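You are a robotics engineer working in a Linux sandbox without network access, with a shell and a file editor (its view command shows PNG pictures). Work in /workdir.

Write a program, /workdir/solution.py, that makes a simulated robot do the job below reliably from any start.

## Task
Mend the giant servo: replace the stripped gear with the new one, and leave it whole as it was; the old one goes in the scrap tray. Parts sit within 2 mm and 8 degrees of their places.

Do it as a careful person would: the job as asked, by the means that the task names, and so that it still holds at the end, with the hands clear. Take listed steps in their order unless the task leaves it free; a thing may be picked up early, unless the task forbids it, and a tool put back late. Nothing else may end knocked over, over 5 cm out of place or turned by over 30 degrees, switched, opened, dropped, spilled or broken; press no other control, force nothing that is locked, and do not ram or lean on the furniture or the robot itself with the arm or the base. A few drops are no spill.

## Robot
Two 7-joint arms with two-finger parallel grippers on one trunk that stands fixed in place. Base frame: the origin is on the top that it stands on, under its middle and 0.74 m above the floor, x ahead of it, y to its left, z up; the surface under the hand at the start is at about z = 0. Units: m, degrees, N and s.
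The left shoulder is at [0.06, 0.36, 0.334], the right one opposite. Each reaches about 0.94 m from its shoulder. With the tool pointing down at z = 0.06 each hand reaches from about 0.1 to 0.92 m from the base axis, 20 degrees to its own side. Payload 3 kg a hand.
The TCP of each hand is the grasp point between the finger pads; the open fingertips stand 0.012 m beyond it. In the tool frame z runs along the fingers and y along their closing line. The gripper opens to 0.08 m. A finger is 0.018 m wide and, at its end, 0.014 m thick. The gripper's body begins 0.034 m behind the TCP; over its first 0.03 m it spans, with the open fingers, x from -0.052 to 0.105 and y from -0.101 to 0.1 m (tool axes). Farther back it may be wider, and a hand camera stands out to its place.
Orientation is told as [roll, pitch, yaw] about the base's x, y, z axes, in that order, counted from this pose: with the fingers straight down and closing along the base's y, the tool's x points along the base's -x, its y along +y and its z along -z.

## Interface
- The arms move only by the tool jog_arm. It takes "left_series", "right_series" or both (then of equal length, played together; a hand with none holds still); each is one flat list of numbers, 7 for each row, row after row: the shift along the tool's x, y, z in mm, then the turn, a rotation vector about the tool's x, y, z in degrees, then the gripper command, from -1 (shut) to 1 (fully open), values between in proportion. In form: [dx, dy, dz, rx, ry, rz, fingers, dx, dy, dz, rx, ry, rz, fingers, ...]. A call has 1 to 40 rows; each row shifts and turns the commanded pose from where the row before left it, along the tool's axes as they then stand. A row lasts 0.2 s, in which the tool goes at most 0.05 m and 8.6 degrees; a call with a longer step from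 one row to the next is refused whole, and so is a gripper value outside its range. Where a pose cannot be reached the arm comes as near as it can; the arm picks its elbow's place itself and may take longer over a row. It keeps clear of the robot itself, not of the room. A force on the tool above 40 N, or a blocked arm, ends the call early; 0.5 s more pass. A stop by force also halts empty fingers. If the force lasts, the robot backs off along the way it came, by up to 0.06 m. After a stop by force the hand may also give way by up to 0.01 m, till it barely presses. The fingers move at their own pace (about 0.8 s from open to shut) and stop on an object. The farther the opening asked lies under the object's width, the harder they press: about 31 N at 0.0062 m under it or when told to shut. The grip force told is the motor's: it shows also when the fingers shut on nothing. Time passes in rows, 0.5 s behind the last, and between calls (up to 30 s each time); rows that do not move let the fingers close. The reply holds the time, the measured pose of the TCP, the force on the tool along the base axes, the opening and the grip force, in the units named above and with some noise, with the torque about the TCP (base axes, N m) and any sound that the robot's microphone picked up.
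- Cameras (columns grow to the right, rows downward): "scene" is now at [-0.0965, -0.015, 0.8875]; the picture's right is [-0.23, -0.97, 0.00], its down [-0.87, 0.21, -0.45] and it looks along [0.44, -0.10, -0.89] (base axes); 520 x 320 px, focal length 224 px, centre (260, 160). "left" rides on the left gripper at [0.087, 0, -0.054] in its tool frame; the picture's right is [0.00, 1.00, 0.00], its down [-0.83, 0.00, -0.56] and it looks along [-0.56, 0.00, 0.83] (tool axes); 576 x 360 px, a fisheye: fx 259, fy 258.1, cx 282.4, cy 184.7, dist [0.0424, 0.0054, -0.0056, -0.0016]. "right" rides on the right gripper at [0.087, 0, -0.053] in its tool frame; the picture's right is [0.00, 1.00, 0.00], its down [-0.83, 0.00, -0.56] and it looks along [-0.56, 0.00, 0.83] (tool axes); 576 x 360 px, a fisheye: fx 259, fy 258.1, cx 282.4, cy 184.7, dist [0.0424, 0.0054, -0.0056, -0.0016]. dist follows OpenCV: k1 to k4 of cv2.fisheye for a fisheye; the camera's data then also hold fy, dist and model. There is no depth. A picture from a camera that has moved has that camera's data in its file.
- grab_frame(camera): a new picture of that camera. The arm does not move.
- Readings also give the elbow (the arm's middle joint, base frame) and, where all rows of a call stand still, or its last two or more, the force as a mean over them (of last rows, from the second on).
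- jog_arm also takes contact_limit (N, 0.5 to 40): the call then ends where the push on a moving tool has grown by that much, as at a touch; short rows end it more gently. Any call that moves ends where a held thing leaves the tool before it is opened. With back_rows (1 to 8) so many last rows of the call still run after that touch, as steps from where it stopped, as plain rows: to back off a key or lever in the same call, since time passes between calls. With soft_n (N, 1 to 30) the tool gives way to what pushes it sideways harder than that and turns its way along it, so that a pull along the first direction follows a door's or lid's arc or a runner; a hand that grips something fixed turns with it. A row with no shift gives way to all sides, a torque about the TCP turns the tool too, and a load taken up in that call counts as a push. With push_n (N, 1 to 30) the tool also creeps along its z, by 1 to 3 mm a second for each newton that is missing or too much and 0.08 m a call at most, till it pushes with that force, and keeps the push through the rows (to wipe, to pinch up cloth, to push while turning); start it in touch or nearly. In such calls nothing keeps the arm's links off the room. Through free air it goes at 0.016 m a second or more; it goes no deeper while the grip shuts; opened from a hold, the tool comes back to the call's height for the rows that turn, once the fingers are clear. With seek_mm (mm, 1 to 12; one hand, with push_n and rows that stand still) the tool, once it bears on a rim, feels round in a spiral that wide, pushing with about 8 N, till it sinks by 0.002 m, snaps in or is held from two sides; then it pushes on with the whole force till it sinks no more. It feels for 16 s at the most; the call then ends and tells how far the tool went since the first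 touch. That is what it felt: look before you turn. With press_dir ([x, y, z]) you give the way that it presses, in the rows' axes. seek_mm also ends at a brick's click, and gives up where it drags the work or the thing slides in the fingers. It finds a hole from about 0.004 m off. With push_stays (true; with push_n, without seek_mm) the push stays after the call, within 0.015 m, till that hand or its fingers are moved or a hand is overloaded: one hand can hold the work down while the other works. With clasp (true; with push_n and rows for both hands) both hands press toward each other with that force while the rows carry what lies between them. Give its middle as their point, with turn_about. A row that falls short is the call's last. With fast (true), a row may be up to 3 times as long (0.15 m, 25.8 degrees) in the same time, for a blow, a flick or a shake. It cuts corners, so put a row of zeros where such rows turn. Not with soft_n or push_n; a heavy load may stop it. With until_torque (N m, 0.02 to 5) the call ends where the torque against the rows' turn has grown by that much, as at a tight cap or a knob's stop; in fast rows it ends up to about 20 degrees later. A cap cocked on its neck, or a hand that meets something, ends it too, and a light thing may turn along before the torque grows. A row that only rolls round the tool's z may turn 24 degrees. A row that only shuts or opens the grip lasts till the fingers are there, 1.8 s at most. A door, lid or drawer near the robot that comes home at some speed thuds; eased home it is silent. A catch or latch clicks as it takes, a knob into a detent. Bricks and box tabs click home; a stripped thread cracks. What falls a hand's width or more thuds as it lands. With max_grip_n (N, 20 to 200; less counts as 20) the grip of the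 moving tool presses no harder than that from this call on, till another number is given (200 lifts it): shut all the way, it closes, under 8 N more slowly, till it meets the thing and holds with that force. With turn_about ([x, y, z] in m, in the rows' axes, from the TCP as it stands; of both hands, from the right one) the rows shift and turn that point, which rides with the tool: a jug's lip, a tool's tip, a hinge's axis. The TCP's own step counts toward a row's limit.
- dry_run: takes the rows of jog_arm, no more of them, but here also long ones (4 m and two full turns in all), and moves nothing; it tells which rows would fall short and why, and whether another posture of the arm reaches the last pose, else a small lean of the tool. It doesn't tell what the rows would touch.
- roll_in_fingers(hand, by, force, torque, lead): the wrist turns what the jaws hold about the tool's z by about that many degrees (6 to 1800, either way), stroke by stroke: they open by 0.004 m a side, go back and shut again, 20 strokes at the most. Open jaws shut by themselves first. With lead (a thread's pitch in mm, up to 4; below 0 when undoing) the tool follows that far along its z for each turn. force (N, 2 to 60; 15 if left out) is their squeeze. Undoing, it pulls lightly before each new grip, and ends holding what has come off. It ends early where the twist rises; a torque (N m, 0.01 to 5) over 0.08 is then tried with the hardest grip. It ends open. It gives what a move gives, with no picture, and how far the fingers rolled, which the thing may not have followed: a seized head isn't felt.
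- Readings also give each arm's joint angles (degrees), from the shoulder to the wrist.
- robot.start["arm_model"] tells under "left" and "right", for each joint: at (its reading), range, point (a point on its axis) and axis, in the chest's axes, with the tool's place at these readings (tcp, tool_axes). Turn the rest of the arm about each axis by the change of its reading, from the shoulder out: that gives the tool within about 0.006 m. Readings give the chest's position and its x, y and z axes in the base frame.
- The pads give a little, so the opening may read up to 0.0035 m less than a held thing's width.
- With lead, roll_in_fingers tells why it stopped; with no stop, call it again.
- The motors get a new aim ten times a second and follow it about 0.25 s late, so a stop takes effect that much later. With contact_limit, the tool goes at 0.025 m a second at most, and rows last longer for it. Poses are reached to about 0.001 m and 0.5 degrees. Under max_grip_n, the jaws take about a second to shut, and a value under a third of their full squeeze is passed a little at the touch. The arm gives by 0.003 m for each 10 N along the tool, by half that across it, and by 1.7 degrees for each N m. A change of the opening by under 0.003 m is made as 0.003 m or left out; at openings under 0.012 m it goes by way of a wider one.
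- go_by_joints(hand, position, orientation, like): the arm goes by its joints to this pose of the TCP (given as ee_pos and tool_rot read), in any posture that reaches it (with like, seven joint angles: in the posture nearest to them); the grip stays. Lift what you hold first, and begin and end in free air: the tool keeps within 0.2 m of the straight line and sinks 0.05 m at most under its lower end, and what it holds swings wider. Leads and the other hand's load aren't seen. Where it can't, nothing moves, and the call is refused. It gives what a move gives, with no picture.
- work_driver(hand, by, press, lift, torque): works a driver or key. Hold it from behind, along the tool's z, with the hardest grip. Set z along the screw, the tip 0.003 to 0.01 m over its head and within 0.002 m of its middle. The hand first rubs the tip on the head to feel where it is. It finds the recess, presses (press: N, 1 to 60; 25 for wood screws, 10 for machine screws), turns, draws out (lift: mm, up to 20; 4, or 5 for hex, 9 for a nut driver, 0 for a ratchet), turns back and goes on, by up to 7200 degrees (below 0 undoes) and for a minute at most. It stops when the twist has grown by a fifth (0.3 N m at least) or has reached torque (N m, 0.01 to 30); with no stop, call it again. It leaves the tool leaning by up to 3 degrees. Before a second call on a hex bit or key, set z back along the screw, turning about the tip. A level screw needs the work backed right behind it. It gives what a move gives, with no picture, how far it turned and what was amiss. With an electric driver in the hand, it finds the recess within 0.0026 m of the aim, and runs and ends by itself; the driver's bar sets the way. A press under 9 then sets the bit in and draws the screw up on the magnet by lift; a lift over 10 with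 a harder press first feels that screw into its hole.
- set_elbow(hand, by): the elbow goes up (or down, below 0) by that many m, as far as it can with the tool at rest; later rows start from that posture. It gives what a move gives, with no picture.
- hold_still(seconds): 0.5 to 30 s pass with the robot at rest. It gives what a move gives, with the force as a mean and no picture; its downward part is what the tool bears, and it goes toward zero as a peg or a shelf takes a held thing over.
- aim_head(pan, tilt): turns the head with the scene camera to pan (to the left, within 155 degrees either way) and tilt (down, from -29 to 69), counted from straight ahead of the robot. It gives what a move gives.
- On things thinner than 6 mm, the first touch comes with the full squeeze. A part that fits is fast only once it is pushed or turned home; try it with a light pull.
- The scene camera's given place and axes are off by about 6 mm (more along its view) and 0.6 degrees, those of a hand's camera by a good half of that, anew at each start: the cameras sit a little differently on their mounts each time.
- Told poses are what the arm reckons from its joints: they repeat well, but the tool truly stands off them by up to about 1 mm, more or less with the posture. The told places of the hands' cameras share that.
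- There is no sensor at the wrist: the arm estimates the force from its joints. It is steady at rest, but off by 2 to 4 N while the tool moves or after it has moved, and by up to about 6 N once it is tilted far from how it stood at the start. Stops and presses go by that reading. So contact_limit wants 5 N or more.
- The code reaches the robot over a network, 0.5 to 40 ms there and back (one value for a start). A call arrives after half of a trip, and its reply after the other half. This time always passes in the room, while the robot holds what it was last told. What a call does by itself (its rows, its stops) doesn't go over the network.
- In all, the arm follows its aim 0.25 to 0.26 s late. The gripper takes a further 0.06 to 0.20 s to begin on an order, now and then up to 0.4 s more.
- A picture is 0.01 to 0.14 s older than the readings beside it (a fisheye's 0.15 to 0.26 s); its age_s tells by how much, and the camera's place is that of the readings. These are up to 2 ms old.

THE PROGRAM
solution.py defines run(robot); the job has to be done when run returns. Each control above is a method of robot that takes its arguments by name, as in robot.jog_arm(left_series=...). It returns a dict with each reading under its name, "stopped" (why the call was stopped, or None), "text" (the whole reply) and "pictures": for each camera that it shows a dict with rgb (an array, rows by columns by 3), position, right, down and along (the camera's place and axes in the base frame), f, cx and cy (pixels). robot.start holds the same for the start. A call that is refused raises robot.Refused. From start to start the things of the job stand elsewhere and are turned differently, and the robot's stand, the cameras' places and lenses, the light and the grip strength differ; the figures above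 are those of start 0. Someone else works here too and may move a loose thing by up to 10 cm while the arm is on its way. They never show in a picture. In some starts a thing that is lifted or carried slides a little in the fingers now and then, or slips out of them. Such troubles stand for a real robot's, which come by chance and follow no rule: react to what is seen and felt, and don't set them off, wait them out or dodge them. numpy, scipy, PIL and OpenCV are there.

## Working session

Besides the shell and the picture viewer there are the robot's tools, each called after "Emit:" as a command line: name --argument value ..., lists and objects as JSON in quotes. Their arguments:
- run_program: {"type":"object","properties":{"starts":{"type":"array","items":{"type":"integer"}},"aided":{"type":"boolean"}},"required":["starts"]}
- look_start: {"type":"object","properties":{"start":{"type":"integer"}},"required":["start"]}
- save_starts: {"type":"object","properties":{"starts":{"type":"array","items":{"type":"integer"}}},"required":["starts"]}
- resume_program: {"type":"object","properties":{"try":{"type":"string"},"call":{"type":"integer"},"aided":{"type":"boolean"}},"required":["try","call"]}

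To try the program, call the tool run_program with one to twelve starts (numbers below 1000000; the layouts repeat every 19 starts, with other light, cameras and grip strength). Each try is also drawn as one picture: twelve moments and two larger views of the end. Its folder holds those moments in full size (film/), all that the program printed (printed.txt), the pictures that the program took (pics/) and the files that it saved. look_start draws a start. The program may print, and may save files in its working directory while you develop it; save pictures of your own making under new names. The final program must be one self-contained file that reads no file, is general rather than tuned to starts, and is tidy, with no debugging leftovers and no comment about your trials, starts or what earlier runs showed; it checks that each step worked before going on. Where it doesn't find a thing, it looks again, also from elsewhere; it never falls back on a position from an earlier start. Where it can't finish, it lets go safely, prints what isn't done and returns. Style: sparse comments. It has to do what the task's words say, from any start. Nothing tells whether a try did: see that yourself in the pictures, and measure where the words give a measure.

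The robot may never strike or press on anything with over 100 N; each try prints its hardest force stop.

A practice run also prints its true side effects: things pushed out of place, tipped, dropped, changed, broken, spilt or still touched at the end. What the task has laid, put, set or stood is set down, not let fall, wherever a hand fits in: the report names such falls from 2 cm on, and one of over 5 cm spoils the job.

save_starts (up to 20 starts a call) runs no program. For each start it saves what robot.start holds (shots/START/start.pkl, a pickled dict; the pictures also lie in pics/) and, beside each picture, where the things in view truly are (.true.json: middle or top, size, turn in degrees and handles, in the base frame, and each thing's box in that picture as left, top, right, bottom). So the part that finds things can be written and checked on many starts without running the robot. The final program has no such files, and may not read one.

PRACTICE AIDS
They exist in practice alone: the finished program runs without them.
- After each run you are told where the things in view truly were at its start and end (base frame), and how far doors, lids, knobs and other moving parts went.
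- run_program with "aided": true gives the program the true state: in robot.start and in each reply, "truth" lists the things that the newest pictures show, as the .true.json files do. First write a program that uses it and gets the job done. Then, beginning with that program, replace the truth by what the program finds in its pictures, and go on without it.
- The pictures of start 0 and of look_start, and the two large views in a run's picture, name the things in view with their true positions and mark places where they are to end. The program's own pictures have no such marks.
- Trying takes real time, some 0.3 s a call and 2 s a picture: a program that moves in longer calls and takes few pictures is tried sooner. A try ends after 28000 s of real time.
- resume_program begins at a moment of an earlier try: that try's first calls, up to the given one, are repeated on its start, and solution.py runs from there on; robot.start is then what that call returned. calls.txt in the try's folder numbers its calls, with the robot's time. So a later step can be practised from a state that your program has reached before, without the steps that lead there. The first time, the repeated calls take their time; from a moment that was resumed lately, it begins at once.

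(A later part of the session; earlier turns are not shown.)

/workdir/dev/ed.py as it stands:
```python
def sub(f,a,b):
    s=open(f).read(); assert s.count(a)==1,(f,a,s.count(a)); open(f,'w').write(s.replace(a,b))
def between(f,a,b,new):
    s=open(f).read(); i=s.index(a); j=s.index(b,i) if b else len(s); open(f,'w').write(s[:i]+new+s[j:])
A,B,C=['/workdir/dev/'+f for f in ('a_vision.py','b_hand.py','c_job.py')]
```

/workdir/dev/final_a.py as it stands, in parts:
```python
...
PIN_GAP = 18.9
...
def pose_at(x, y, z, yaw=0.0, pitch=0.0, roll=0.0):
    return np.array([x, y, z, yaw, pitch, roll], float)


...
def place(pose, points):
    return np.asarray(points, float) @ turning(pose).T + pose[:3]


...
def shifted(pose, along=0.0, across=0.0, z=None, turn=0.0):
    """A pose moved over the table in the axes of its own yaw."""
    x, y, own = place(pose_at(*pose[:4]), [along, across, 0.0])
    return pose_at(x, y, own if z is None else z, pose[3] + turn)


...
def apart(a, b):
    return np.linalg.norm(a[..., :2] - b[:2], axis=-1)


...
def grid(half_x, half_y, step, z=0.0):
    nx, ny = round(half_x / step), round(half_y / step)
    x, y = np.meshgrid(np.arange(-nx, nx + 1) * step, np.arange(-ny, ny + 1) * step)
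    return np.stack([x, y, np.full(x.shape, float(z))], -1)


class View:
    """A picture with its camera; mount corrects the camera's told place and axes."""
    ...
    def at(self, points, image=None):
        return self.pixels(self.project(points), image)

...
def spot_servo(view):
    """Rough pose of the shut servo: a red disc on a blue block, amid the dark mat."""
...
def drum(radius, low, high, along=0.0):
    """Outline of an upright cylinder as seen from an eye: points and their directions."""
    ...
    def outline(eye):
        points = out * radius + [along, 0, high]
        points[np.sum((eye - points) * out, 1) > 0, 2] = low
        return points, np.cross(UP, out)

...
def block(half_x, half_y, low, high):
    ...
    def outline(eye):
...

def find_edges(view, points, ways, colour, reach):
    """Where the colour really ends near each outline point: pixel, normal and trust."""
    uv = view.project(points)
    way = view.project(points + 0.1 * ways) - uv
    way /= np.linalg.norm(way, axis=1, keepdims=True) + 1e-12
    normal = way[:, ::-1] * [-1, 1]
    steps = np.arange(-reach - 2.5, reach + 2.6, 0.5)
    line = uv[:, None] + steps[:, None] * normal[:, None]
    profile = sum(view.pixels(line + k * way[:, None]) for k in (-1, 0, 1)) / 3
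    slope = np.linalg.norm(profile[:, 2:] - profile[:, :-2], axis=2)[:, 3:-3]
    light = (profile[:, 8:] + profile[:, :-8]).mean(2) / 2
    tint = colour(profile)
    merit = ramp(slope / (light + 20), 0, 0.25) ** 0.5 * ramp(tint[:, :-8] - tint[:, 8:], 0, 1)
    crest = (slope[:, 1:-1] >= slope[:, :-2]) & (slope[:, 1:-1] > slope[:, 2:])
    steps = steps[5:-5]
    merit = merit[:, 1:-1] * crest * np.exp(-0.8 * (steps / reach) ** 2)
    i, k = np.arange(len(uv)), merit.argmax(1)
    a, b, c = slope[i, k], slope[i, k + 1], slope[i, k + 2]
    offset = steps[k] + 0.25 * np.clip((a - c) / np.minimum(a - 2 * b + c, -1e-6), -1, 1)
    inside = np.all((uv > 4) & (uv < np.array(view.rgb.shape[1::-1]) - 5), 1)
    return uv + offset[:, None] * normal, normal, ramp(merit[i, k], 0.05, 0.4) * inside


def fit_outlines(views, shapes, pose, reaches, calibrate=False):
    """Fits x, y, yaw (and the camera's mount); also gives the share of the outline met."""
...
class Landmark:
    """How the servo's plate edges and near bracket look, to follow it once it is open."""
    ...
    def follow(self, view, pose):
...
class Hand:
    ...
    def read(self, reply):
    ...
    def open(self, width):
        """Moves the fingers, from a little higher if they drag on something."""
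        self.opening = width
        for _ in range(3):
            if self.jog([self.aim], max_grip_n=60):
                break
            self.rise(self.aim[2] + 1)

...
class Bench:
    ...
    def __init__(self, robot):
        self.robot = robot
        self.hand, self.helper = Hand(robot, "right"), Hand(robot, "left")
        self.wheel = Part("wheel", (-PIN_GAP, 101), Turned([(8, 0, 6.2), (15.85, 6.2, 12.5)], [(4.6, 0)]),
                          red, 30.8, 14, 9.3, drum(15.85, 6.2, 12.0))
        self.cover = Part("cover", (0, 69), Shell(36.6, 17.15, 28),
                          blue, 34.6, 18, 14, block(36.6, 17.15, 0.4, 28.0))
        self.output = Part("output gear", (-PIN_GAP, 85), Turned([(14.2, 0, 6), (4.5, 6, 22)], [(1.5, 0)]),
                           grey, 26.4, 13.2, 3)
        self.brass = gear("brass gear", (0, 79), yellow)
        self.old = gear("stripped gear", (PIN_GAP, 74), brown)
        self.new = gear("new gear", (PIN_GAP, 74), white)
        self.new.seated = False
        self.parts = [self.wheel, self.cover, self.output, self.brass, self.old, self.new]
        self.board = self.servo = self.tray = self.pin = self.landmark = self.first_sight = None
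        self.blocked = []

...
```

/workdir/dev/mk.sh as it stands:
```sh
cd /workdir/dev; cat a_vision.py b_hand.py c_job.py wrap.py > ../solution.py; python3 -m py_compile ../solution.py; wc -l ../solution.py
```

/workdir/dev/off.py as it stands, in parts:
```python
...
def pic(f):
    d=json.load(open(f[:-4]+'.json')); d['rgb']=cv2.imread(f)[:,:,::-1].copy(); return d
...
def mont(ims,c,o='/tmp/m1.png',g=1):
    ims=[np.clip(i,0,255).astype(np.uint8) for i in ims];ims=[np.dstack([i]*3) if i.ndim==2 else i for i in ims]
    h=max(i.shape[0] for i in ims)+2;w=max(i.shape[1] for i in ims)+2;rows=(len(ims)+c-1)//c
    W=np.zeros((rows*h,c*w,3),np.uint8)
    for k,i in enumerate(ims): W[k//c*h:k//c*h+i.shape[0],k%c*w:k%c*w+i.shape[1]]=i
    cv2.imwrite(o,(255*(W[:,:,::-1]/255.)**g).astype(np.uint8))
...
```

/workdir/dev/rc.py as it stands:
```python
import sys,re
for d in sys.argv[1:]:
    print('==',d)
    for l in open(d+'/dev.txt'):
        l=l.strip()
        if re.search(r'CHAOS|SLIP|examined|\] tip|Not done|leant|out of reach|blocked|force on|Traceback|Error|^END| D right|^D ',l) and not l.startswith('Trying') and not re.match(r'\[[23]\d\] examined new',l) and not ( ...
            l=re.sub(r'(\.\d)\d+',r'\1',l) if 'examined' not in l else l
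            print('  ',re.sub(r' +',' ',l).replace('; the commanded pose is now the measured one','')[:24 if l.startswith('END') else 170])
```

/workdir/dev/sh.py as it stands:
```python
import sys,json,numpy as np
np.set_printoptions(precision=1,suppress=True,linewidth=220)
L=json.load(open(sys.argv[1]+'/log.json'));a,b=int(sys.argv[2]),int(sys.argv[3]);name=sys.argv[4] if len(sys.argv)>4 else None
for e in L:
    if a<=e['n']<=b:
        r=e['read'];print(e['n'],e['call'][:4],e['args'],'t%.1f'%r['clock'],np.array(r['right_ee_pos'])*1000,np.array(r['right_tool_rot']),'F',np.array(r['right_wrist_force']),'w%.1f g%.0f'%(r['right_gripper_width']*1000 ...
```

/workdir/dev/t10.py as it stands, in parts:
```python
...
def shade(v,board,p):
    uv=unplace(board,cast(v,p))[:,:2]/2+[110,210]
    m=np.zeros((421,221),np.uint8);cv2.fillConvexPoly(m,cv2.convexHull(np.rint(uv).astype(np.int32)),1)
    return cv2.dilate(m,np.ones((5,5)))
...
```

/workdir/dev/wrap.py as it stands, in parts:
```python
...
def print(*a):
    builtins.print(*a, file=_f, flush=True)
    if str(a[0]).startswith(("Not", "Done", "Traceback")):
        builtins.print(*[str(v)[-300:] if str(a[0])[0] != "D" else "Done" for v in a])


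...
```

View /tmp/m1.png

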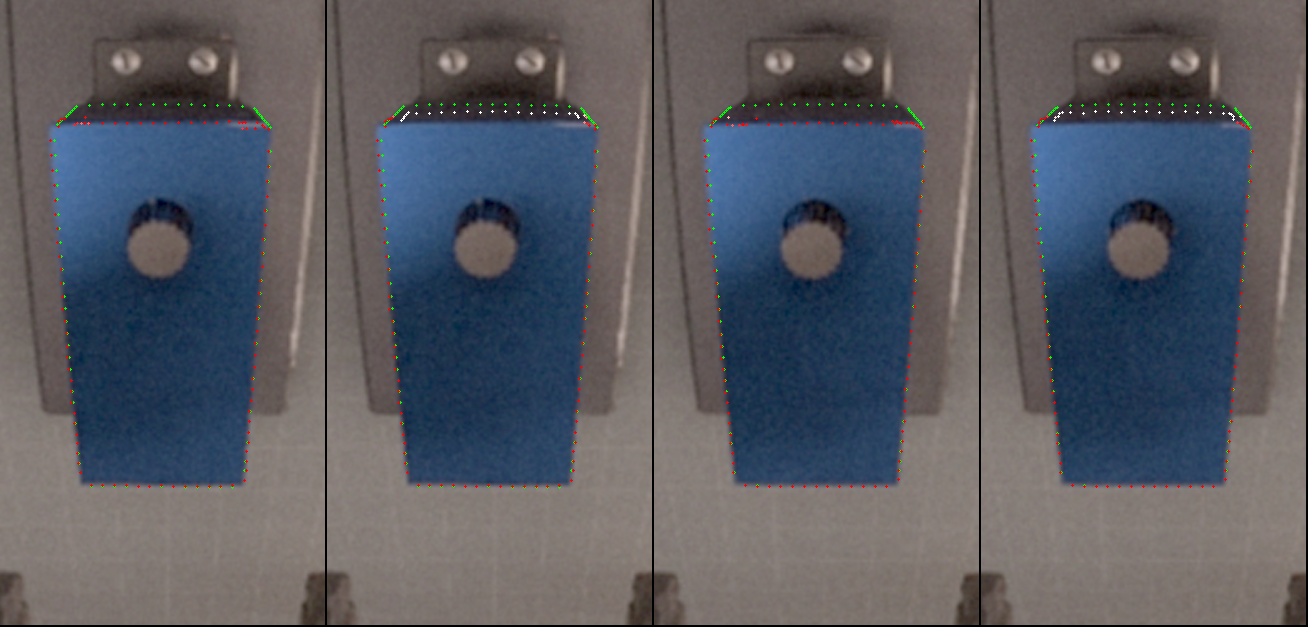

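```bash
cd /workdir; cat > /tmp/a.py <<'E'
import re,glob,numpy as np,collections
R=collections.defaultdict(list);cal=[];lm=[]
for f in sorted(glob.glob('runs/03[2346]_start*/dev.txt')):
    L=open(f).read().split('\n');prev=''
    for l in L:
        m=re.match(r'\s+measure (.*) \[(.*)\] (.*)',l)
        if m:
            v=np.array(m[2].split(),float)
            R[m[1],'post' if 'servo [' in prev else 'pre'].append((round(float(np.hypot(*v[:2])),2),float(m[3]),f[5:-8]))
        m=re.match(r'\[\d+\] servo \[(.*?)\] ([\d.]+)( \[.*\])?',l)
        if m: (cal if m[3] else lm).append((float(m[2]),f[5:-8]))
        if l.startswith('['): prev=l
for k,v in sorted(R.items()):
    print(k,len(v),'\n   offs',[(a,c) for a,b,c in sorted(v)[-4:]],'\n   qual',[(b,c) for a,b,c in sorted(v,key=lambda x:x[1])[:4]])
print(sorted(cal)[:8],np.median([c[0] for c in cal]));print(sorted(lm)[:8])
E
python3 /tmp/a.py; python3 dev/rc.py runs/036_start101 | cut -c1-200;  python3 dev/rc.py runs/036_start106 | cut -c1-200; grep -n "X\[" runs/036_start101/dev.txt | cut -c1-260 | tail -22
```

```text
('brass gear', 'post') 56 
   offs [(1.28, '034_start45'), (1.52, '034_start46'), (1.61, '036_start106'), (1.61, '034_start41')] 
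   qual [(5.01, '032_start28'), (5.58, '034_start49'), (6.18, '034_start46'), (6.26, '032_start27')]
('brass gear', 'pre') 9 
   offs [(0.4, '032_start29'), (0.45, '032_start25'), (0.45, '032_start25'), (8.81, '032_start25')] 
   qual [(3.21, '032_start25'), (10.56, '032_start27'), (10.63, '033_start34'), (10.89, '032_start25')]
('cover', 'post') 54 
   offs [(1.46, '033_start35'), (1.58, '034_start49'), (1.68, '036_start106'), (4.04, '034_start41')] 
   qual [(0.0, '032_start29'), (0.06, '034_start41'), (0.48, '032_start24'), (0.52, '034_start40')]
('cover', 'pre') 16 
   offs [(0.75, '034_start49'), (0.94, '032_start27'), (1.04, '033_start36'), (1.23, '033_start36')] 
   qual [(0.57, '032_start29'), (0.59, '032_start27'), (0.6, '034_start44'), (0.62, '032_start27')]
('new gear', 'post') 28 
   offs [(0.63, '034_start46'), (0.63, '034_start48'), (0.63, '034_start40'), (0.8, '032_start28')] 
   qual [(6.84, '033_start35'), (7.11, '034_start49'), (7.73, '032_start28'), (8.01, '032_start27')]
('new gear', 'pre') 32 
   offs [(0.63, '032_start29'), (0.72, '034_start49'), (0.72, '033_start36'), (0.8, '033_start36')] 
   qual [(12.95, '034_start48'), (13.19, '033_start35'), (13.46, '033_start35'), (13.58, '032_start28')]
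('output gear', 'post') 55 
   offs [(1.4, '034_start46'), (1.72, '034_start41'), (8.04, '034_start50'), (8.94, '033_start32')] 
   qual [(3.01, '033_start32'), (3.2, '034_start50'), (8.98, '032_start28'), (9.55, '032_start27')]
('output gear', 'pre') 8 
   offs [(0.63, '032_start28'), (0.63, '032_start25'), (0.82, '034_start50'), (0.89, '033_start36')] 
   qual [(7.93, '033_start32'), (10.85, '034_start50'), (11.39, '032_start28'), (12.19, '032_start28')]
('stripped gear', 'pre') 1 
   offs [(0.45, '032_start24')] 
   qual [(5.78, '032_start24')]
('wheel', 'post') 54 
   offs [(1.35, '034_start47'), (1.39, '034_start41'), (1.42, '033_start35'), (16.19, '032_start28')] 
   qual [(0.0, '034_start42'), (0.87, '034_start47'), (0.88, '036_start105'), (0.9, '033_start33')]
('wheel', 'pre') 7 
   offs [(0.57, '033_start34'), (0.67, '034_start42'), (0.7, '034_start46'), (6.49, '032_start29')] 
   qual [(0.37, '032_start29'), (0.88, '032_start29'), (0.92, '033_start34'), (0.97, '034_start42')]
[(0.763, '036_start105'), (0.764, '033_start33'), (0.801, '034_start48'), (0.807, '033_start35'), (0.809, '034_start40'), (0.809, '034_start49'), (0.816, '033_start31'), (0.819, '034_start43')] 0.84
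[(0.785, '033_start36'), (0.828, '033_start32'), (0.842, '033_start34'), (0.842, '033_start35'), (0.86, '033_start34'), (0.864, '034_start42'), (0.864, '034_start42'), (0.867, '034_start42')]
== runs/036_start101
   X[72] t=113.2 ['stopped in row 8 (right hand): the force on the tool passed its limit at 40 N (the readings are from after the stop); the commanded pose is now the me']
   [198] SLIP cover the cover does not go on [274.8 109.3 87.3 89.9 0.3 0. ]
   [218] examined cover [347.68 202.23 28.62] 0.268 1.173 0.978 True [347. 203. 29. -90. 0.]
   END t=393 calls=268 {'ne
== runs/036_start106
   [110] SLIP stripped gear the stripped gear is not in the fingers [273.1 130. 100. 90.1 0. 0. ]
   [125] examined stripped gear [272.84 129.1 78.87] 4.991 0.531 0.87 True [274. 129. 79. -89. 0.]
   [151] examined stripped gear [ 352.07 -140.87 25.41] 4.041 0.82 0.903 True [ 353. -141. 24. -179. 0.]
   END t=377 calls=272 {'ne
15:      X[35] t=60.4 ['heard: pop']
23:      X[49] t=80.1 ['heard: pop']
39:      X[72] t=113.2 ['stopped in row 8 (right hand): the force on the tool passed its limit at 40 N (the readings are from after the stop); the commanded pose is now the me']
113:      X[236] t=355.2 ['heard: snap']
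128:      X[260] t=383.3 ['heard: snap']
```

```bash
cd /workdir; sed -i "s/'post' if 'servo \[' in prev else 'pre'/'post' if ins else 'pre'/; s/        if l.startswith('\['): prev=l/        if 'insert' in l: ins=True\n        if 'measure' in l or 'SLIP' in l: ins=False/; s/prev=''/ins=False/" /tmp/a.py; python3 /tmp/a.py | head -34 | cut -c1-150; python3 dev/sh.py runs/036_start101 62 78 "output gear" | cut -c1-200; python3 dev/sh.py runs/036_start101 178 199 "gear cover" | cut -c1-200
```

```text
('brass gear', 'post') 28 
   offs [(0.72, '034_start51'), (0.82, '034_start40'), (1.0, '032_start22'), (1.17, '033_start31')] 
   qual [(5.01, '032_start28'), (5.58, '034_start49'), (6.18, '034_start46'), (6.26, '032_start27')]
('brass gear', 'pre') 37 
   offs [(1.52, '034_start46'), (1.61, '036_start106'), (1.61, '034_start41'), (8.81, '032_start25')] 
   qual [(3.21, '032_start25'), (9.94, '033_start35'), (10.1, '034_start48'), (10.21, '032_start28')]
('cover', 'post') 27 
   offs [(0.45, '036_start106'), (0.46, '033_start31'), (0.48, '033_start33'), (0.76, '034_start43')] 
   qual [(0.72, '033_start31'), (0.75, '033_start33'), (0.75, '034_start43'), (0.75, '034_start51')]
('cover', 'pre') 43 
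   offs [(1.46, '033_start35'), (1.58, '034_start49'), (1.68, '036_start106'), (4.04, '034_start41')] 
   qual [(0.0, '032_start29'), (0.06, '034_start41'), (0.48, '032_start24'), (0.52, '034_start40')]
('new gear', 'post') 28 
   offs [(0.63, '034_start46'), (0.63, '034_start48'), (0.63, '034_start40'), (0.8, '032_start28')] 
   qual [(6.84, '033_start35'), (7.11, '034_start49'), (7.73, '032_start28'), (8.01, '032_start27')]
('new gear', 'pre') 32 
   offs [(0.63, '032_start29'), (0.72, '034_start49'), (0.72, '033_start36'), (0.8, '033_start36')] 
   qual [(12.95, '034_start48'), (13.19, '033_start35'), (13.46, '033_start35'), (13.58, '032_start28')]
('output gear', 'post') 27 
   offs [(0.72, '033_start35'), (0.72, '036_start101'), (0.72, '034_start45'), (0.8, '034_start49')] 
   qual [(8.98, '032_start28'), (9.55, '032_start27'), (9.61, '033_start35'), (9.84, '034_start49')]
('output gear', 'pre') 36 
   offs [(1.4, '034_start46'), (1.72, '034_start41'), (8.04, '034_start50'), (8.94, '033_start32')] 
   qual [(3.01, '033_start32'), (3.2, '034_start50'), (7.93, '033_start32'), (10.85, '034_start50')]
('stripped gear', 'pre') 1 
   offs [(0.45, '032_start24')] 
   qual [(5.78, '032_start24')]
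('wheel', 'post') 27 
   offs [(0.43, '034_start40'), (0.46, '034_start41'), (0.46, '034_start42'), (0.53, '033_start36')] 
   qual [(0.97, '033_start33'), (0.97, '034_start46'), (0.97, '034_start49'), (0.98, '033_start30')]
('wheel', 'pre') 34 
   offs [(1.39, '034_start41'), (1.42, '033_start35'), (6.49, '032_start29'), (16.19, '032_start28')] 
   qual [(0.0, '034_start42'), (0.37, '032_start29'), (0.87, '034_start47'), (0.88, '032_start29')]
[(0.763, '036_start105'), (0.764, '033_start33'), (0.801, '034_start48'), (0.807, '033_start35'), (0.809, '034_start40'), (0.809, '034_start49'), (0.8
62 jog_ {} t99.4 [274.6  89.6 109.1] [ 0.1  0.  89.7] F [1.5 0.5 2.8] w41.4 g0 [274, 91, 96, -90.0, 0] 
63 jog_ {} t100.1 [274.1  91.4 109.3] [ 0.1  0.  89.7] F [0.5 1.5 2.9] w41.4 g0 [274, 91, 96, -90.0, 0] 
64 jog_ {'contact_limit': 10} t101.6 [274.   91.2  98.3] [ 0.1  0.  89.7] F [-0.2 -0.5  4.2] w41.4 g0 [274, 91, 96, -90.0, 0] 
65 jog_ {} t102.4 [275.1  89.6  98.3] [ 0.1  0.  89.7] F [1.6 0.4 4.1] w41.4 g0 [274, 91, 96, -90.0, 0] 
66 jog_ {} t103.1 [274.3  90.8  98.7] [ 0.1  0.  89.7] F [ 1.4 -0.4  2. ] w41.4 g0 [274, 91, 96, -90.0, 0] 
67 jog_ {} t103.8 [274.4  89.8  98.4] [ 0.1  0.  89.7] F [2.  0.  1.3] w41.4 g0 [274, 91, 96, -90.0, 0] 
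68 jog_ {'max_grip_n': 60} t105.0 [274.4  90.2  97.8] [ 0.1  0.  90.1] F [2.2 1.  2.8] w26.3 g45 [274, 91, 96, -90.0, 0] ['gripped']
69 jog_ {} t106.9 [274.7  90.4 114.1] [ 0.1  0.  90.1] F [1.6 0.2 1. ] w26.3 g46 [275, 91, 113, -90.0, 0] 
70 dry_ {} t106.9 [274.7  90.4 114.1] [ 0.1  0.  90.1] F [1.6 0.2 1. ] w26.3 g46 [274, 91, 112, -90.0, 0] 
71 jog_ {} t111.1 [316.2 -29.6  40.1] [ 0.1  0.  90.1] F [ 1.5 -1.2 -0.1] w26.3 g45 [316, -29, 39, -90.0, 0] 
72 jog_ {'contact_limit': 7} t113.2 [316.4 -29.5  27.5] [ 0.1  0.  90.1] F [ 2.3 -0.4  1. ] w26.3 g45 [316, -29, 26, -90.0, 0] ['down']
73 jog_ {'max_grip_n': 60} t114.1 [316.3 -28.7  27.6] [ 0.   0.  90.1] F [1.6 1.2 4. ] w36.3 g0 [316, -28, 26, -90.0, 0] 
74 jog_ {} t115.6 [316.9 -29.2  54.8] [ 0.   0.  90.1] F [1.8 1.7 0.4] w36.3 g0 [316, -28, 26, -90.0, 0] 
75 jog_ {'max_grip_n': 60} t116.7 [316.9 -29.2  54.7] [ 0.1  0.  90.1] F [1.8 1.6 0.3] w0.0 g34 [316, -28, 26, -90.0, 0] 
76 jog_ {} t119.3 [274.3 140.2 145.2] [ 0.  -0.1 90. ] F [ 1.1 -2.7 -0.9] w45.5 g0 [316, -28, 26, -90.0, 0] 
77 grab {'camera': 'right'} t119.3 [274.3 140.2 145.2] [ 0.  -0.1 90. ] F [ 1.1 -2.7 -0.9] w45.5 g0 [316, -28, 26, -90.0, 0] ['servo']
78 jog_ {} t121.1 [275.1 109.8  97.8] [ 0.  -0.2 90. ] F [2.9 2.  2.8] w41.4 g0 [316, -28, 26, -90.0, 0] 
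178 jog_ {} t249.5 [274.9  89.9 118. ] [-0.2  0.1 89.8] F [ 0.9 -0.9 -0.8] w38.1 g0 [346, 201, 29, -90.0, 0] 
179 jog_ {} t250.8 [275.  140.2 145.3] [-0.1  0.1 89.8] F [ 3.  -0.9  0.2] w38.1 g0 [346, 201, 29, -90.0, 0] 
180 grab {'camera': 'right'} t250.8 [275.  140.2 145.3] [-0.1  0.1 89.8] F [ 3.  -0.9  0.2] w38.1 g0 [346, 201, 29, -90.0, 0] ['servo']
181 dry_ {} t250.8 [275.  140.2 145.3] [-0.1  0.1 89.8] F [ 3.  -0.9  0.2] w38.1 g0 [346, 201, 29, -90.0, 0] 
182 dry_ {} t250.8 [275.  140.2 145.3] [-0.1  0.1 89.8] F [ 3.  -0.9  0.2] w38.1 g0 [346, 201, 29, -90.0, 0] 
183 jog_ {} t253.5 [347.6 263.3  65.4] [-0.1  0.1 89.8] F [1.7 0.2 2.5] w50.0 g0 [346, 201, 29, -90.0, 0] 
184 grab {'camera': 'right'} t253.5 [347.6 263.3  65.4] [-0.1  0.1 89.8] F [1.7 0.2 2.5] w50.0 g0 [346, 201, 29, -90.0, 0] 
185 jog_ {} t255.1 [346.8 201.2  44.9] [-0.1  0.1 89.8] F [0.4 1.4 0.6] w50.0 g0 [346, 201, 29, -90.0, 0] 
186 jog_ {} t255.8 [346.8 201.2  44.9] [-0.1  0.1 89.8] F [0.4 1.4 0.6] w50.0 g0 [346, 201, 29, -90.0, 0] 
187 jog_ {} t256.6 [346.9 200.5  44.9] [-0.2  0.1 89.8] F [ 1.1  0.9 -0.3] w50.0 g0 [346, 201, 29, -90.0, 0] 
188 jog_ {} t257.3 [345.7 200.4  44.9] [-0.2  0.1 89.8] F [ 0.3  1.8 -0.3] w50.0 g0 [346, 201, 29, -90.0, 0] 
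189 jog_ {'contact_limit': 10} t258.8 [345.6 200.2  33.2] [-0.1  0.1 89.8] F [ 0.7 -0.5 -0.1] w50.0 g0 [346, 201, 29, -90.0, 0] 
190 jog_ {} t259.6 [346.7 201.2  33.2] [-0.1  0.1 89.8] F [ 1.3 -0.7  1.2] w50.0 g0 [346, 201, 29, -90.0, 0] 
191 jog_ {} t260.3 [346.6 201.2  33.3] [-0.1  0.1 89.8] F [ 1.3 -0.7  1.1] w50.0 g0 [346, 201, 29, -90.0, 0] 
192 jog_ {} t261.0 [346.8 200.1  33.2] [-0.1  0.1 89.8] F [-0.2 -0.4  2.3] w50.0 g0 [346, 201, 29, -90.0, 0] 
193 jog_ {'max_grip_n': 60} t262.2 [346.7 200.4  32.7] [-0.1  0.1 89.8] F [1.1 0.8 2. ] w34.4 g45 [347, 201, 29, -90.0, 0] ['gripped']
194 jog_ {} t263.9 [346.3 200.4  47.2] [-0.1  0.1 89.8] F [3.3 1.3 1.1] w34.4 g45 [346, 202, 44, -90.0, 0] 
195 jog_ {} t266.8 [274.9 109.9 146.3] [-0.1  0.1 89.8] F [ 1.7 -0.7  1.5] w34.4 g45 [275, 111, 143, -90.0, 0] 
196 jog_ {} t267.6 [274.9 108.9 146.4] [-0.1  0.1 89.8] F [ 1.  -0.7  0.3] w34.4 g45 [275, 110, 143, -90.0, 0] 
197 jog_ {'contact_limit': 8} t273.4 [274.8 109.1  87.3] [-0.1  0.1 89.8] F [0.6 0.3 1.4] w34.4 g45 [275, 110, 84, -90.0, 0] ['insert']
198 jog_ {'contact_limit': 27} t276.3 [274.8 109.3  87.3] [ 0.   0.3 89.9] F [ 2.  -0.6  3. ] w34.4 g45 [275, 110, 84, -90.0, 0] ['press', 'SLIP']
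199 jog_ {} t278.2 [274.6 108.2 103.2] [ 0.1 -0.1 89.9] F [ 2.1  1.2 -1.4] w34.4 g45 [274, 109, 100, -90.0, 0] 
```

```bash
cd /workdir; python3 dev/sh.py runs/034_start46 226 237 "servo wheel" | cut -c1-170; python3 dev/sh.py runs/034_start49 197 207 "gear cover" | cut -c1-170; python3 dev/sh.py runs/036_start101 232 237 "gear cover" | cut -c1-170; grep -h "press \[" runs/03[2346]_start*/dev.txt | sed 's/^\[[0-9]*\] //' | cut -c1-110 | sort | uniq | awk 'NR%3==0' | head -20; sed -n '/\[195\]\|T\[19[5-9]\]\|^\[19[5-9]\]/p' runs/036_start101/dev.txt | cut -c1-200
```

```text
226 jog_ {} t310.5 [295.6   7.6  39.6] [ 0.   0.1 90.1] F [0.5 0.  0.6] w46.4 g0 [294, 7, 22, -90.0, 0] 
227 jog_ {'contact_limit': 10} t312.0 [295.9   7.4  30.1] [ 0.   0.1 90. ] F [0.5 0.8 0.8] w46.4 g0 [294, 7, 22, -90.0, 0] 
228 jog_ {} t312.8 [295.2   7.7  29.2] [ 0.   0.1 90. ] F [0.5 0.9 0.7] w46.4 g0 [294, 7, 22, -90.0, 0] 
229 jog_ {} t313.5 [295.    6.4  28.9] [ 0.   0.1 90.1] F [0.2 0.5 0.5] w46.4 g0 [294, 7, 22, -90.0, 0] 
230 jog_ {} t314.2 [296.1   7.6  28.9] [ 0.   0.1 90.1] F [0.3 0.5 0.8] w46.4 g0 [294, 7, 22, -90.0, 0] 
231 jog_ {'max_grip_n': 60} t315.6 [296.    7.6  28.8] [ 0.   0.1 90.1] F [0.1 0.5 0.9] w30.4 g42 [297, 6, 23, -90.0, 6] ['gripped']
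232 jog_ {} t317.5 [296.2   7.5  43.5] [ 0.   0.1 90.1] F [-1.2  0.2  0.3] w30.4 g42 [297, 6, 37, -90.0, 6] 
233 jog_ {} t320.2 [276.8  91.2 133.8] [ 0.   0.1 90.1] F [-0.8 -0.3 -0.3] w30.4 g42 [277, 90, 127, -90.0, 6] 
234 jog_ {'contact_limit': 8} t322.5 [276.1  91.6 116.9] [ 0.1  0.1 90.1] F [-4.1 -0.1  1.6] w30.4 g42 [277, 91, 110, -90.0, 6] ['insert']
235 jog_ {'contact_limit': 27} t326.1 [275.3  92.9 113.6] [ 0.1 -0.1 90.2] F [-8.7 -6.4 24.6] w30.4 g42 [276, 92, 107, -90.0, 6] ['press', 'SLIP']
236 jog_ {} t328.0 [276.9  91.1 119.3] [ 0.   0.1 90. ] F [-1.9  0.6 -0.4] w30.4 g42 [277, 90, 113, -90.0, 6] 
237 dry_ {} t328.0 [276.9  91.1 119.3] [ 0.   0.1 90. ] F [-1.9  0.6 -0.4] w30.4 g42 [277, 90, 113, -90.0, 6] 
197 jog_ {'max_grip_n': 60} t275.2 [349.9 204.8  33.3] [-0.2 -0.1 90.7] F [0.3 0.3 0.2] w34.6 g29 [350, 205, 29, -89.0, 0] ['gripped']
198 jog_ {} t277.0 [350.2 204.5  47. ] [-0.2 -0.1 90.7] F [ 0.5  0.8 -1.3] w34.6 g30 [350, 205, 43, -89.0, 0] 
199 jog_ {} t280.1 [275.6 110.4 147.5] [ 0.1  0.1 90.2] F [ 0.5 -0.2  0.1] w34.6 g29 [276, 111, 143, -90.0, 0] 
200 jog_ {} t280.8 [276.7 110.6 147.5] [ 0.2  0.1 90.3] F [ 0.5  0.2 -0.1] w34.6 g29 [277, 111, 143, -90.0, 0] 
201 jog_ {} t281.5 [275.6 109.4 147.4] [ 0.1  0.1 90.3] F [ 0.8 -0.3 -0.4] w34.6 g29 [275, 110, 143, -90.0, 0] 
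202 jog_ {} t282.3 [276.6 110.4 146.9] [ 0.1  0.1 90.2] F [ 0.4 -0.9 -0.2] w34.6 g28 [277, 111, 143, -90.0, 0] 
203 jog_ {'contact_limit': 8} t287.4 [276.9 111.1  99.4] [ 0.1  0.2 90.2] F [-0.1 -0.4  0.8] w34.6 g29 [277, 112, 95, -90.0, 0] ['insert']
204 jog_ {'push_n': 8, 'seek_mm': 5, 'press_dir': [-0.0, -0.0, 1.0]} t292.6 [276.9 107.9  89. ] [ 0.1 -0.5 89.2] F [0.2 1.  1. ] w34.6 g29 [277, 108, 85, -91.0, 0] ['inse
205 jog_ {'contact_limit': 27} t295.4 [277.  108.2  89. ] [ 0.1 -0.4 89.3] F [0.2 0.4 1.1] w34.6 g29 [277, 108, 85, -91.0, 0] ['press', 'SLIP']
206 jog_ {} t297.4 [276.7 107.9 105.4] [ 0.1 -0.5 89.3] F [ 1.2 -0.4 -1.7] w34.6 g29 [277, 108, 101, -91.0, 0] 
207 dry_ {} t297.4 [276.7 107.9 105.4] [ 0.1 -0.5 89.3] F [ 1.2 -0.4 -1.7] w34.6 g29 [277, 108, 101, -91.0, 0] 
232 jog_ {} t344.8 [275.1 109.  147. ] [ 0.2  0.  89.9] F [ 1.1  0.9 -2.4] w34.4 g45 [275, 109, 143, -90.0, 0] 
233 jog_ {} t345.5 [275.1 109.  146.9] [ 0.2  0.1 89.9] F [ 1.1  0.9 -2.4] w34.4 g45 [275, 109, 143, -90.0, 0] 
234 jog_ {} t346.2 [275.1 109.  146.9] [ 0.2  0.1 89.9] F [ 1.1  0.9 -2.4] w34.4 g45 [275, 109, 143, -90.0, 0] 
235 jog_ {'contact_limit': 8} t352.2 [274.8 110.2  88.3] [ 0.2  0.1 89.9] F [2.3 0.  1.4] w34.4 g45 [274, 110, 84, -90.0, 0] ['insert']
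236 jog_ {'contact_limit': 27} t355.2 [274.6 109.6  86.9] [ 0.1  0.  89.9] F [ 0.  -1.   2.4] w34.4 g45 [275, 110, 83, -90.0, 0] ['press']
237 jog_ {'max_grip_n': 60} t356.2 [274.7 109.6  86.9] [ 0.1  0.  89.9] F [ 0.6 -0.6  1.9] w46.2 g0 [275, 110, 83, -90.0, 0] 
press [ 0.16  0.45  0.6  -0.02  0.3   0.  ] [ 2.  -0.6  3. ] 
press [ 0.33  0.31 -0.2  -0.25 -0.2  -0.1 ] [-1.2 -1.5  2.6] heard: snap
press [ 0.36 -0.53  0.   -0.06 -0.1  -0.1 ] [ 0.3 -0.9 -2.7] heard: snap
press [ 0.44  0.66 -0.9  -0.15  0.1   0.  ] [ 0. -1.  1.] heard: snap
press [ 0.51 -1.1  -0.1  -0.17 -0.1  -0.1 ] [1.1 1.7 0.1] heard: snap
press [ 0.57 -0.88  0.2   0.07 -0.1  -0.1 ] [-0.8 -1.8 -1.9] heard: snap
press [ 0.74  1.08 -1.   -0.01 -0.3  -0.3 ] [-0.5  0.2  0.8] heard: snap
press [ 0.92  0.42 -0.9   0.11 -0.3  -0.3 ] [1.1 1.4 2.9] heard: snap
press [ 1.01  0.47 -0.3   0.01 -0.2  -0.2 ] [-0.6 -0.7  1.7] heard: snap
press [ 1.18 -0.08 -0.1   0.05 -0.2  -0.1 ] [-0.4  1.9  1.8] heard: snap
press [-0.05 -0.63 -1.8  -0.54 -0.7  -0.2 ] [-1.4 -1.7  2.4] heard: snap
press [-0.21  0.96 -1.1  -0.4  -1.2  -0.9 ] [-0.7 -0.4  3.1] heard: snap
press [-0.29  0.56 -1.5  -0.03 -0.4   0.1 ] [0.3 1.4 2.2] heard: snap
press [-0.5  -0.18 -0.6  -0.04 -0.2   0.  ] [-0.6 -1.  -1.9] heard: snap
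press [-0.56  1.   -0.    0.04  0.   -0.1 ] [-0.2  2.3 -0.4] heard: snap
press [-0.72  0.32  0.1  -0.12 -0.3   0.  ] [-2.4  1.2 -1.6] heard: snap
press [-0.8  -0.11 -0.2   0.09 -0.2   0.1 ] [ 0.6  0.  -2.2] heard: snap
press [-1.04  0.88 -1.3  -0.03 -0.1   0.1 ] [ 0.5 -0.2  1.9] heard: snap
press [-1.45  1.59 -1.2   0.16 -0.1   0.1 ] [-8.7 -6.4 24.6] 
      T[195] gear cover [275, 111, 143, -90.0, 0] rel [ 0.1  1.1 -3.3]
      T[196] gear cover [275, 110, 143, -90.0, 0] rel [ 0.1  1.1 -3.4]
      T[197] gear cover [275, 110, 84, -90.0, 0] rel [ 0.2  0.9 -3.3]
[197] insert 0 [ 0.16  0.25  0.6  -0.12  0.1  -0.1 ] [0.6 0.3 1.4]
[198] press [ 0.16  0.45  0.6  -0.02  0.3   0.  ] [ 2.  -0.6  3. ] 
[198] SLIP cover the cover does not go on [274.8 109.3  87.3  89.9   0.3   0. ]
      T[199] gear cover [274, 109, 100, -90.0, 0] rel [-0.6  0.8 -3.2]
```

```bash
cd /workdir/dev; python3 - <<'E'
from ed import *
sub(A,'''def find_edges(view''','''def upper(outline):
    """An outline less its lower edges, which do not show where a side lies in shade."""

    def top_edges(eye):
        points, ways = outline(eye)
        top = points[:, 2] > points[:, 2].max() - 0.1
        return points[top], ways[top]

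    return top_edges


def find_edges(view''')
sub(C,"block(36.6, 17.15, 0.4, 28.0))","upper(block(36.6, 17.15, 0.4, 28.0)))")
E
cd ..; cat > /tmp/a.py <<'E'
exec(open('/workdir/dev/off.py').read())
SHUT = [(drum(15.85, 107.2, 113.0, -PIN_GAP), red), (block(36.6, 17.15, 69.4, 97.0), blue)]
old=block(36.6,17.15,0.4,28.0);new=upper(old);wh=drum(15.85, 6.2, 12.0)
for run in sorted(glob.glob('runs/03[3456]_start*')):
    F=sorted(f for f in glob.glob(run+'/pics/*_right.png') if '/000_' not in f)
    V=[View(pic(f)) for f in F[:6]]
    g=spot_servo(V[0])
    servo,met,mount=fit_outlines(V[1:],SHUT,g,(20,14,8,4,2.5,2),True)
    lm=Landmark(V[-1],servo);res=[];w=[]
    for f in F[14:]:
        v=View(pic(f),mount)
        if np.linalg.norm(v.eye-V[-1].eye)>5: continue
        s,m=lm.follow(v,servo);seat=shifted(s,0,z=69)
        a,b=[fit_outlines([v],[(o,blue)],seat,(12,6,3,2)) for o in (old,new)]
        if max(a[1],b[1])>0.3:
            ws=shifted(s,-PIN_GAP,z=101);c=fit_outlines([v],[(wh,red)],ws,(12,6,3,2))
            res.append('%s%.1f/%.2f>%.1f/%.2f'%('W(%.1f/%.2f) '%(apart(c[0],ws),c[1]) if c[1]>.3 else '',apart(a[0],seat),a[1],apart(b[0],seat),b[1]))
    print(run[5:],round(met,2),*res[:5],sep='  ')
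E
python3 /tmp/a.py
```

```text
033_start30  0.86
033_start31  0.81
033_start32  0.83
033_start33  0.76  0.5/0.75>0.6/1.00  W(0.2/0.97) 0.2/0.59>0.3/0.74
033_start34  0.85  0.1/0.98>0.1/1.00  0.2/0.98>0.5/1.00  W(0.2/1.00) 0.2/0.83>0.6/0.75
033_start35  0.8
033_start36  0.85
033_start37  0.85
034_start40  0.81
034_start41  0.86  0.1/0.88>0.1/1.00  W(0.5/1.00) 0.1/0.77>0.0/0.75
034_start42  0.82
034_start43  0.82
034_start44  0.86  0.3/0.98>0.3/1.00  W(0.2/1.00) 0.3/0.79>0.2/0.77
034_start45  0.86
034_start46  0.85
034_start47  0.85  0.1/0.84>0.3/1.00  W(0.3/1.00) 0.0/0.66>0.1/0.75
034_start48  0.8  0.2/0.81>0.5/0.99  W(0.4/0.98) 0.3/0.66>1.0/0.74
034_start49  0.81  0.1/0.79>0.2/1.00  W(0.3/0.97) 0.2/0.66>0.2/0.75
034_start50  0.83
034_start51  0.83  0.3/0.77>0.3/1.00  W(0.4/1.00) 0.4/0.59>0.4/0.74
035_start100  0.83
035_start101  0.87  W(0.4/1.00) 0.1/0.80>0.2/0.75
035_start102  0.83  0.2/0.98>0.1/1.00  W(0.2/1.00) 0.2/0.79>0.0/0.74
035_start103  0.86  0.1/0.99>0.2/0.97  W(0.4/1.00) 0.2/0.81>0.3/0.74
035_start104  0.84  0.1/0.95>0.2/1.00
035_start105  0.71  0.2/0.77>0.2/1.00  3.8/0.66>0.3/1.00  3.8/0.68>0.2/1.00  0.2/0.75>0.3/1.00  3.7/0.68>0.3/0.97
035_start106  0.88  0.2/1.00>0.4/1.00
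035_start107  0.85  W(0.8/1.00) 0.5/0.83>0.6/0.77
035_start108  0.86
035_start109  0.77  0.1/0.77>0.1/1.00  W(0.3/1.00) 0.1/0.58>0.2/0.71
035_start110  0.84
035_start111  0.83  0.1/0.98>0.3/1.00
036_start101  0.87  0.1/0.97>0.1/1.00  W(0.4/1.00) 0.1/0.84>0.3/0.75
036_start105  0.76  W(0.1/1.00) 0.4/0.57>0.5/0.75
036_start106  0.86  0.5/0.99>0.4/1.00  W(0.1/1.00) 0.5/0.83>0.6/0.77
```

```bash
cd /workdir; sed -i 's/>5: continue/>18: continue/; s/\*res\[:5\]/*[r for r in res if "W" not in r][:5]/' /tmp/a.py; python3 /tmp/a.py | awk '{printf "%s ", $0; if (NR%2==0) print ""}' | cut -c1-200; cat > /tmp/b.py <<'E'
exec(open('/workdir/dev/off.py').read())
F=sorted(f for f in glob.glob('runs/035_start106/pics/*_right.png') if '/000_' not in f)
ims=[]
for f in F:
    v=View(pic(f))
    if v.eye[2]>350:
        im=v.at(place(pose_at(315,40,20,-90),grid(300,150,1.3))[::-1]).clip(0,255).astype(np.uint8).copy()
        cv2.putText(im,f.split('/')[-1][:3],(5,20),0,.7,(255,255,0),2);ims.append(im)
mont(ims,3,g=0.7)
E
python3 /tmp/b.py
```

```text
033_start30  0.86  0.4/0.66>1.0/0.62  0.1/1.00>0.3/0.99  0.1/0.99>0.5/1.00 033_start31  0.81  0.5/0.72>0.5/1.00 
033_start32  0.83 033_start33  0.76  0.5/0.75>0.6/1.00 
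033_start34  0.85  0.1/0.98>0.1/1.00  0.2/0.98>0.5/1.00 033_start35  0.8  0.3/0.89>0.5/0.99 
033_start36  0.85  0.4/0.84>0.8/1.00 033_start37  0.85  0.3/0.89>0.2/1.00 
034_start40  0.81  0.3/0.76>0.3/0.96 034_start41  0.86  0.1/0.88>0.1/1.00 
034_start42  0.82  0.3/0.77>0.5/1.00  0.3/0.77>0.4/0.97  0.1/0.77>0.3/0.96 034_start43  0.82  0.8/0.75>0.8/1.00 
034_start44  0.86  0.3/0.98>0.3/1.00 034_start45  0.86  0.2/0.97>0.3/0.99 
034_start46  0.85  0.2/0.94>0.2/1.00  0.2/0.98>0.3/1.00 034_start47  0.85  0.1/0.84>0.3/1.00 
034_start48  0.8  0.2/0.81>0.5/0.99 034_start49  0.81  0.1/0.79>0.2/1.00 
034_start50  0.83  0.3/0.81>0.5/1.00 034_start51  0.83  0.3/0.77>0.3/1.00 
035_start100  0.83  0.3/0.83>0.5/0.99 035_start101  0.87  0.1/0.97>0.2/0.97 
035_start102  0.83  0.2/0.98>0.1/1.00 035_start103  0.86  0.1/0.99>0.2/0.97 
035_start104  0.84  0.1/0.95>0.2/1.00 035_start105  0.71  3.6/0.68>0.3/1.00  0.2/0.77>0.2/1.00  3.8/0.66>0.3/1.00  3.8/0.68>0.2/1.00  0.2/0.75>0.3/1.00 
035_start106  0.88  0.2/1.00>0.4/1.00 035_start107  0.85  0.5/0.82>0.6/1.00 
035_start108  0.86  0.3/0.95>0.4/0.96 035_start109  0.77  0.1/0.77>0.1/1.00 
035_start110  0.84  0.3/0.97>0.4/1.00 035_start111  0.83  0.1/0.98>0.3/1.00 
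036_start101  0.87  0.1/0.97>0.1/1.00 036_start105  0.76  0.2/0.76>0.2/1.00 
036_start106  0.86  0.5/0.99>0.4/1.00 
```

View /tmp/m1.png

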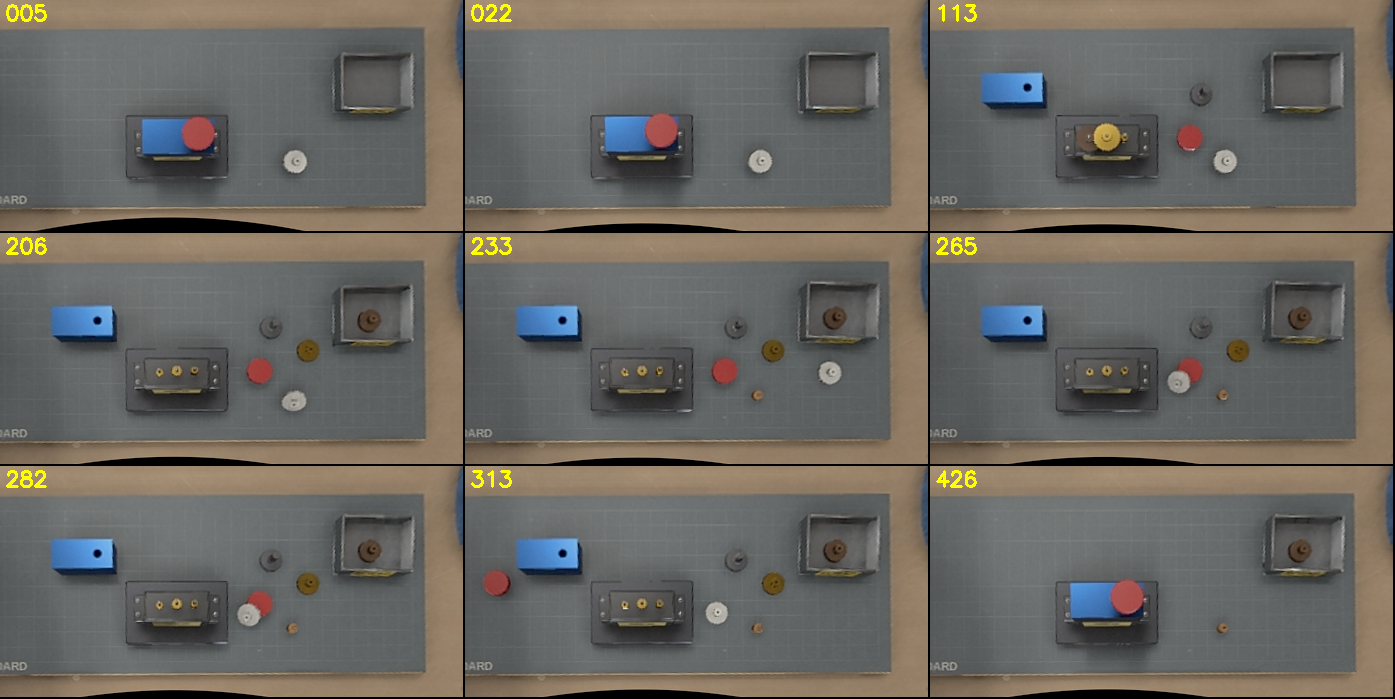

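```bash
cd /workdir; sh dev/mk.sh
```

```text
1438 ../solution.py
```

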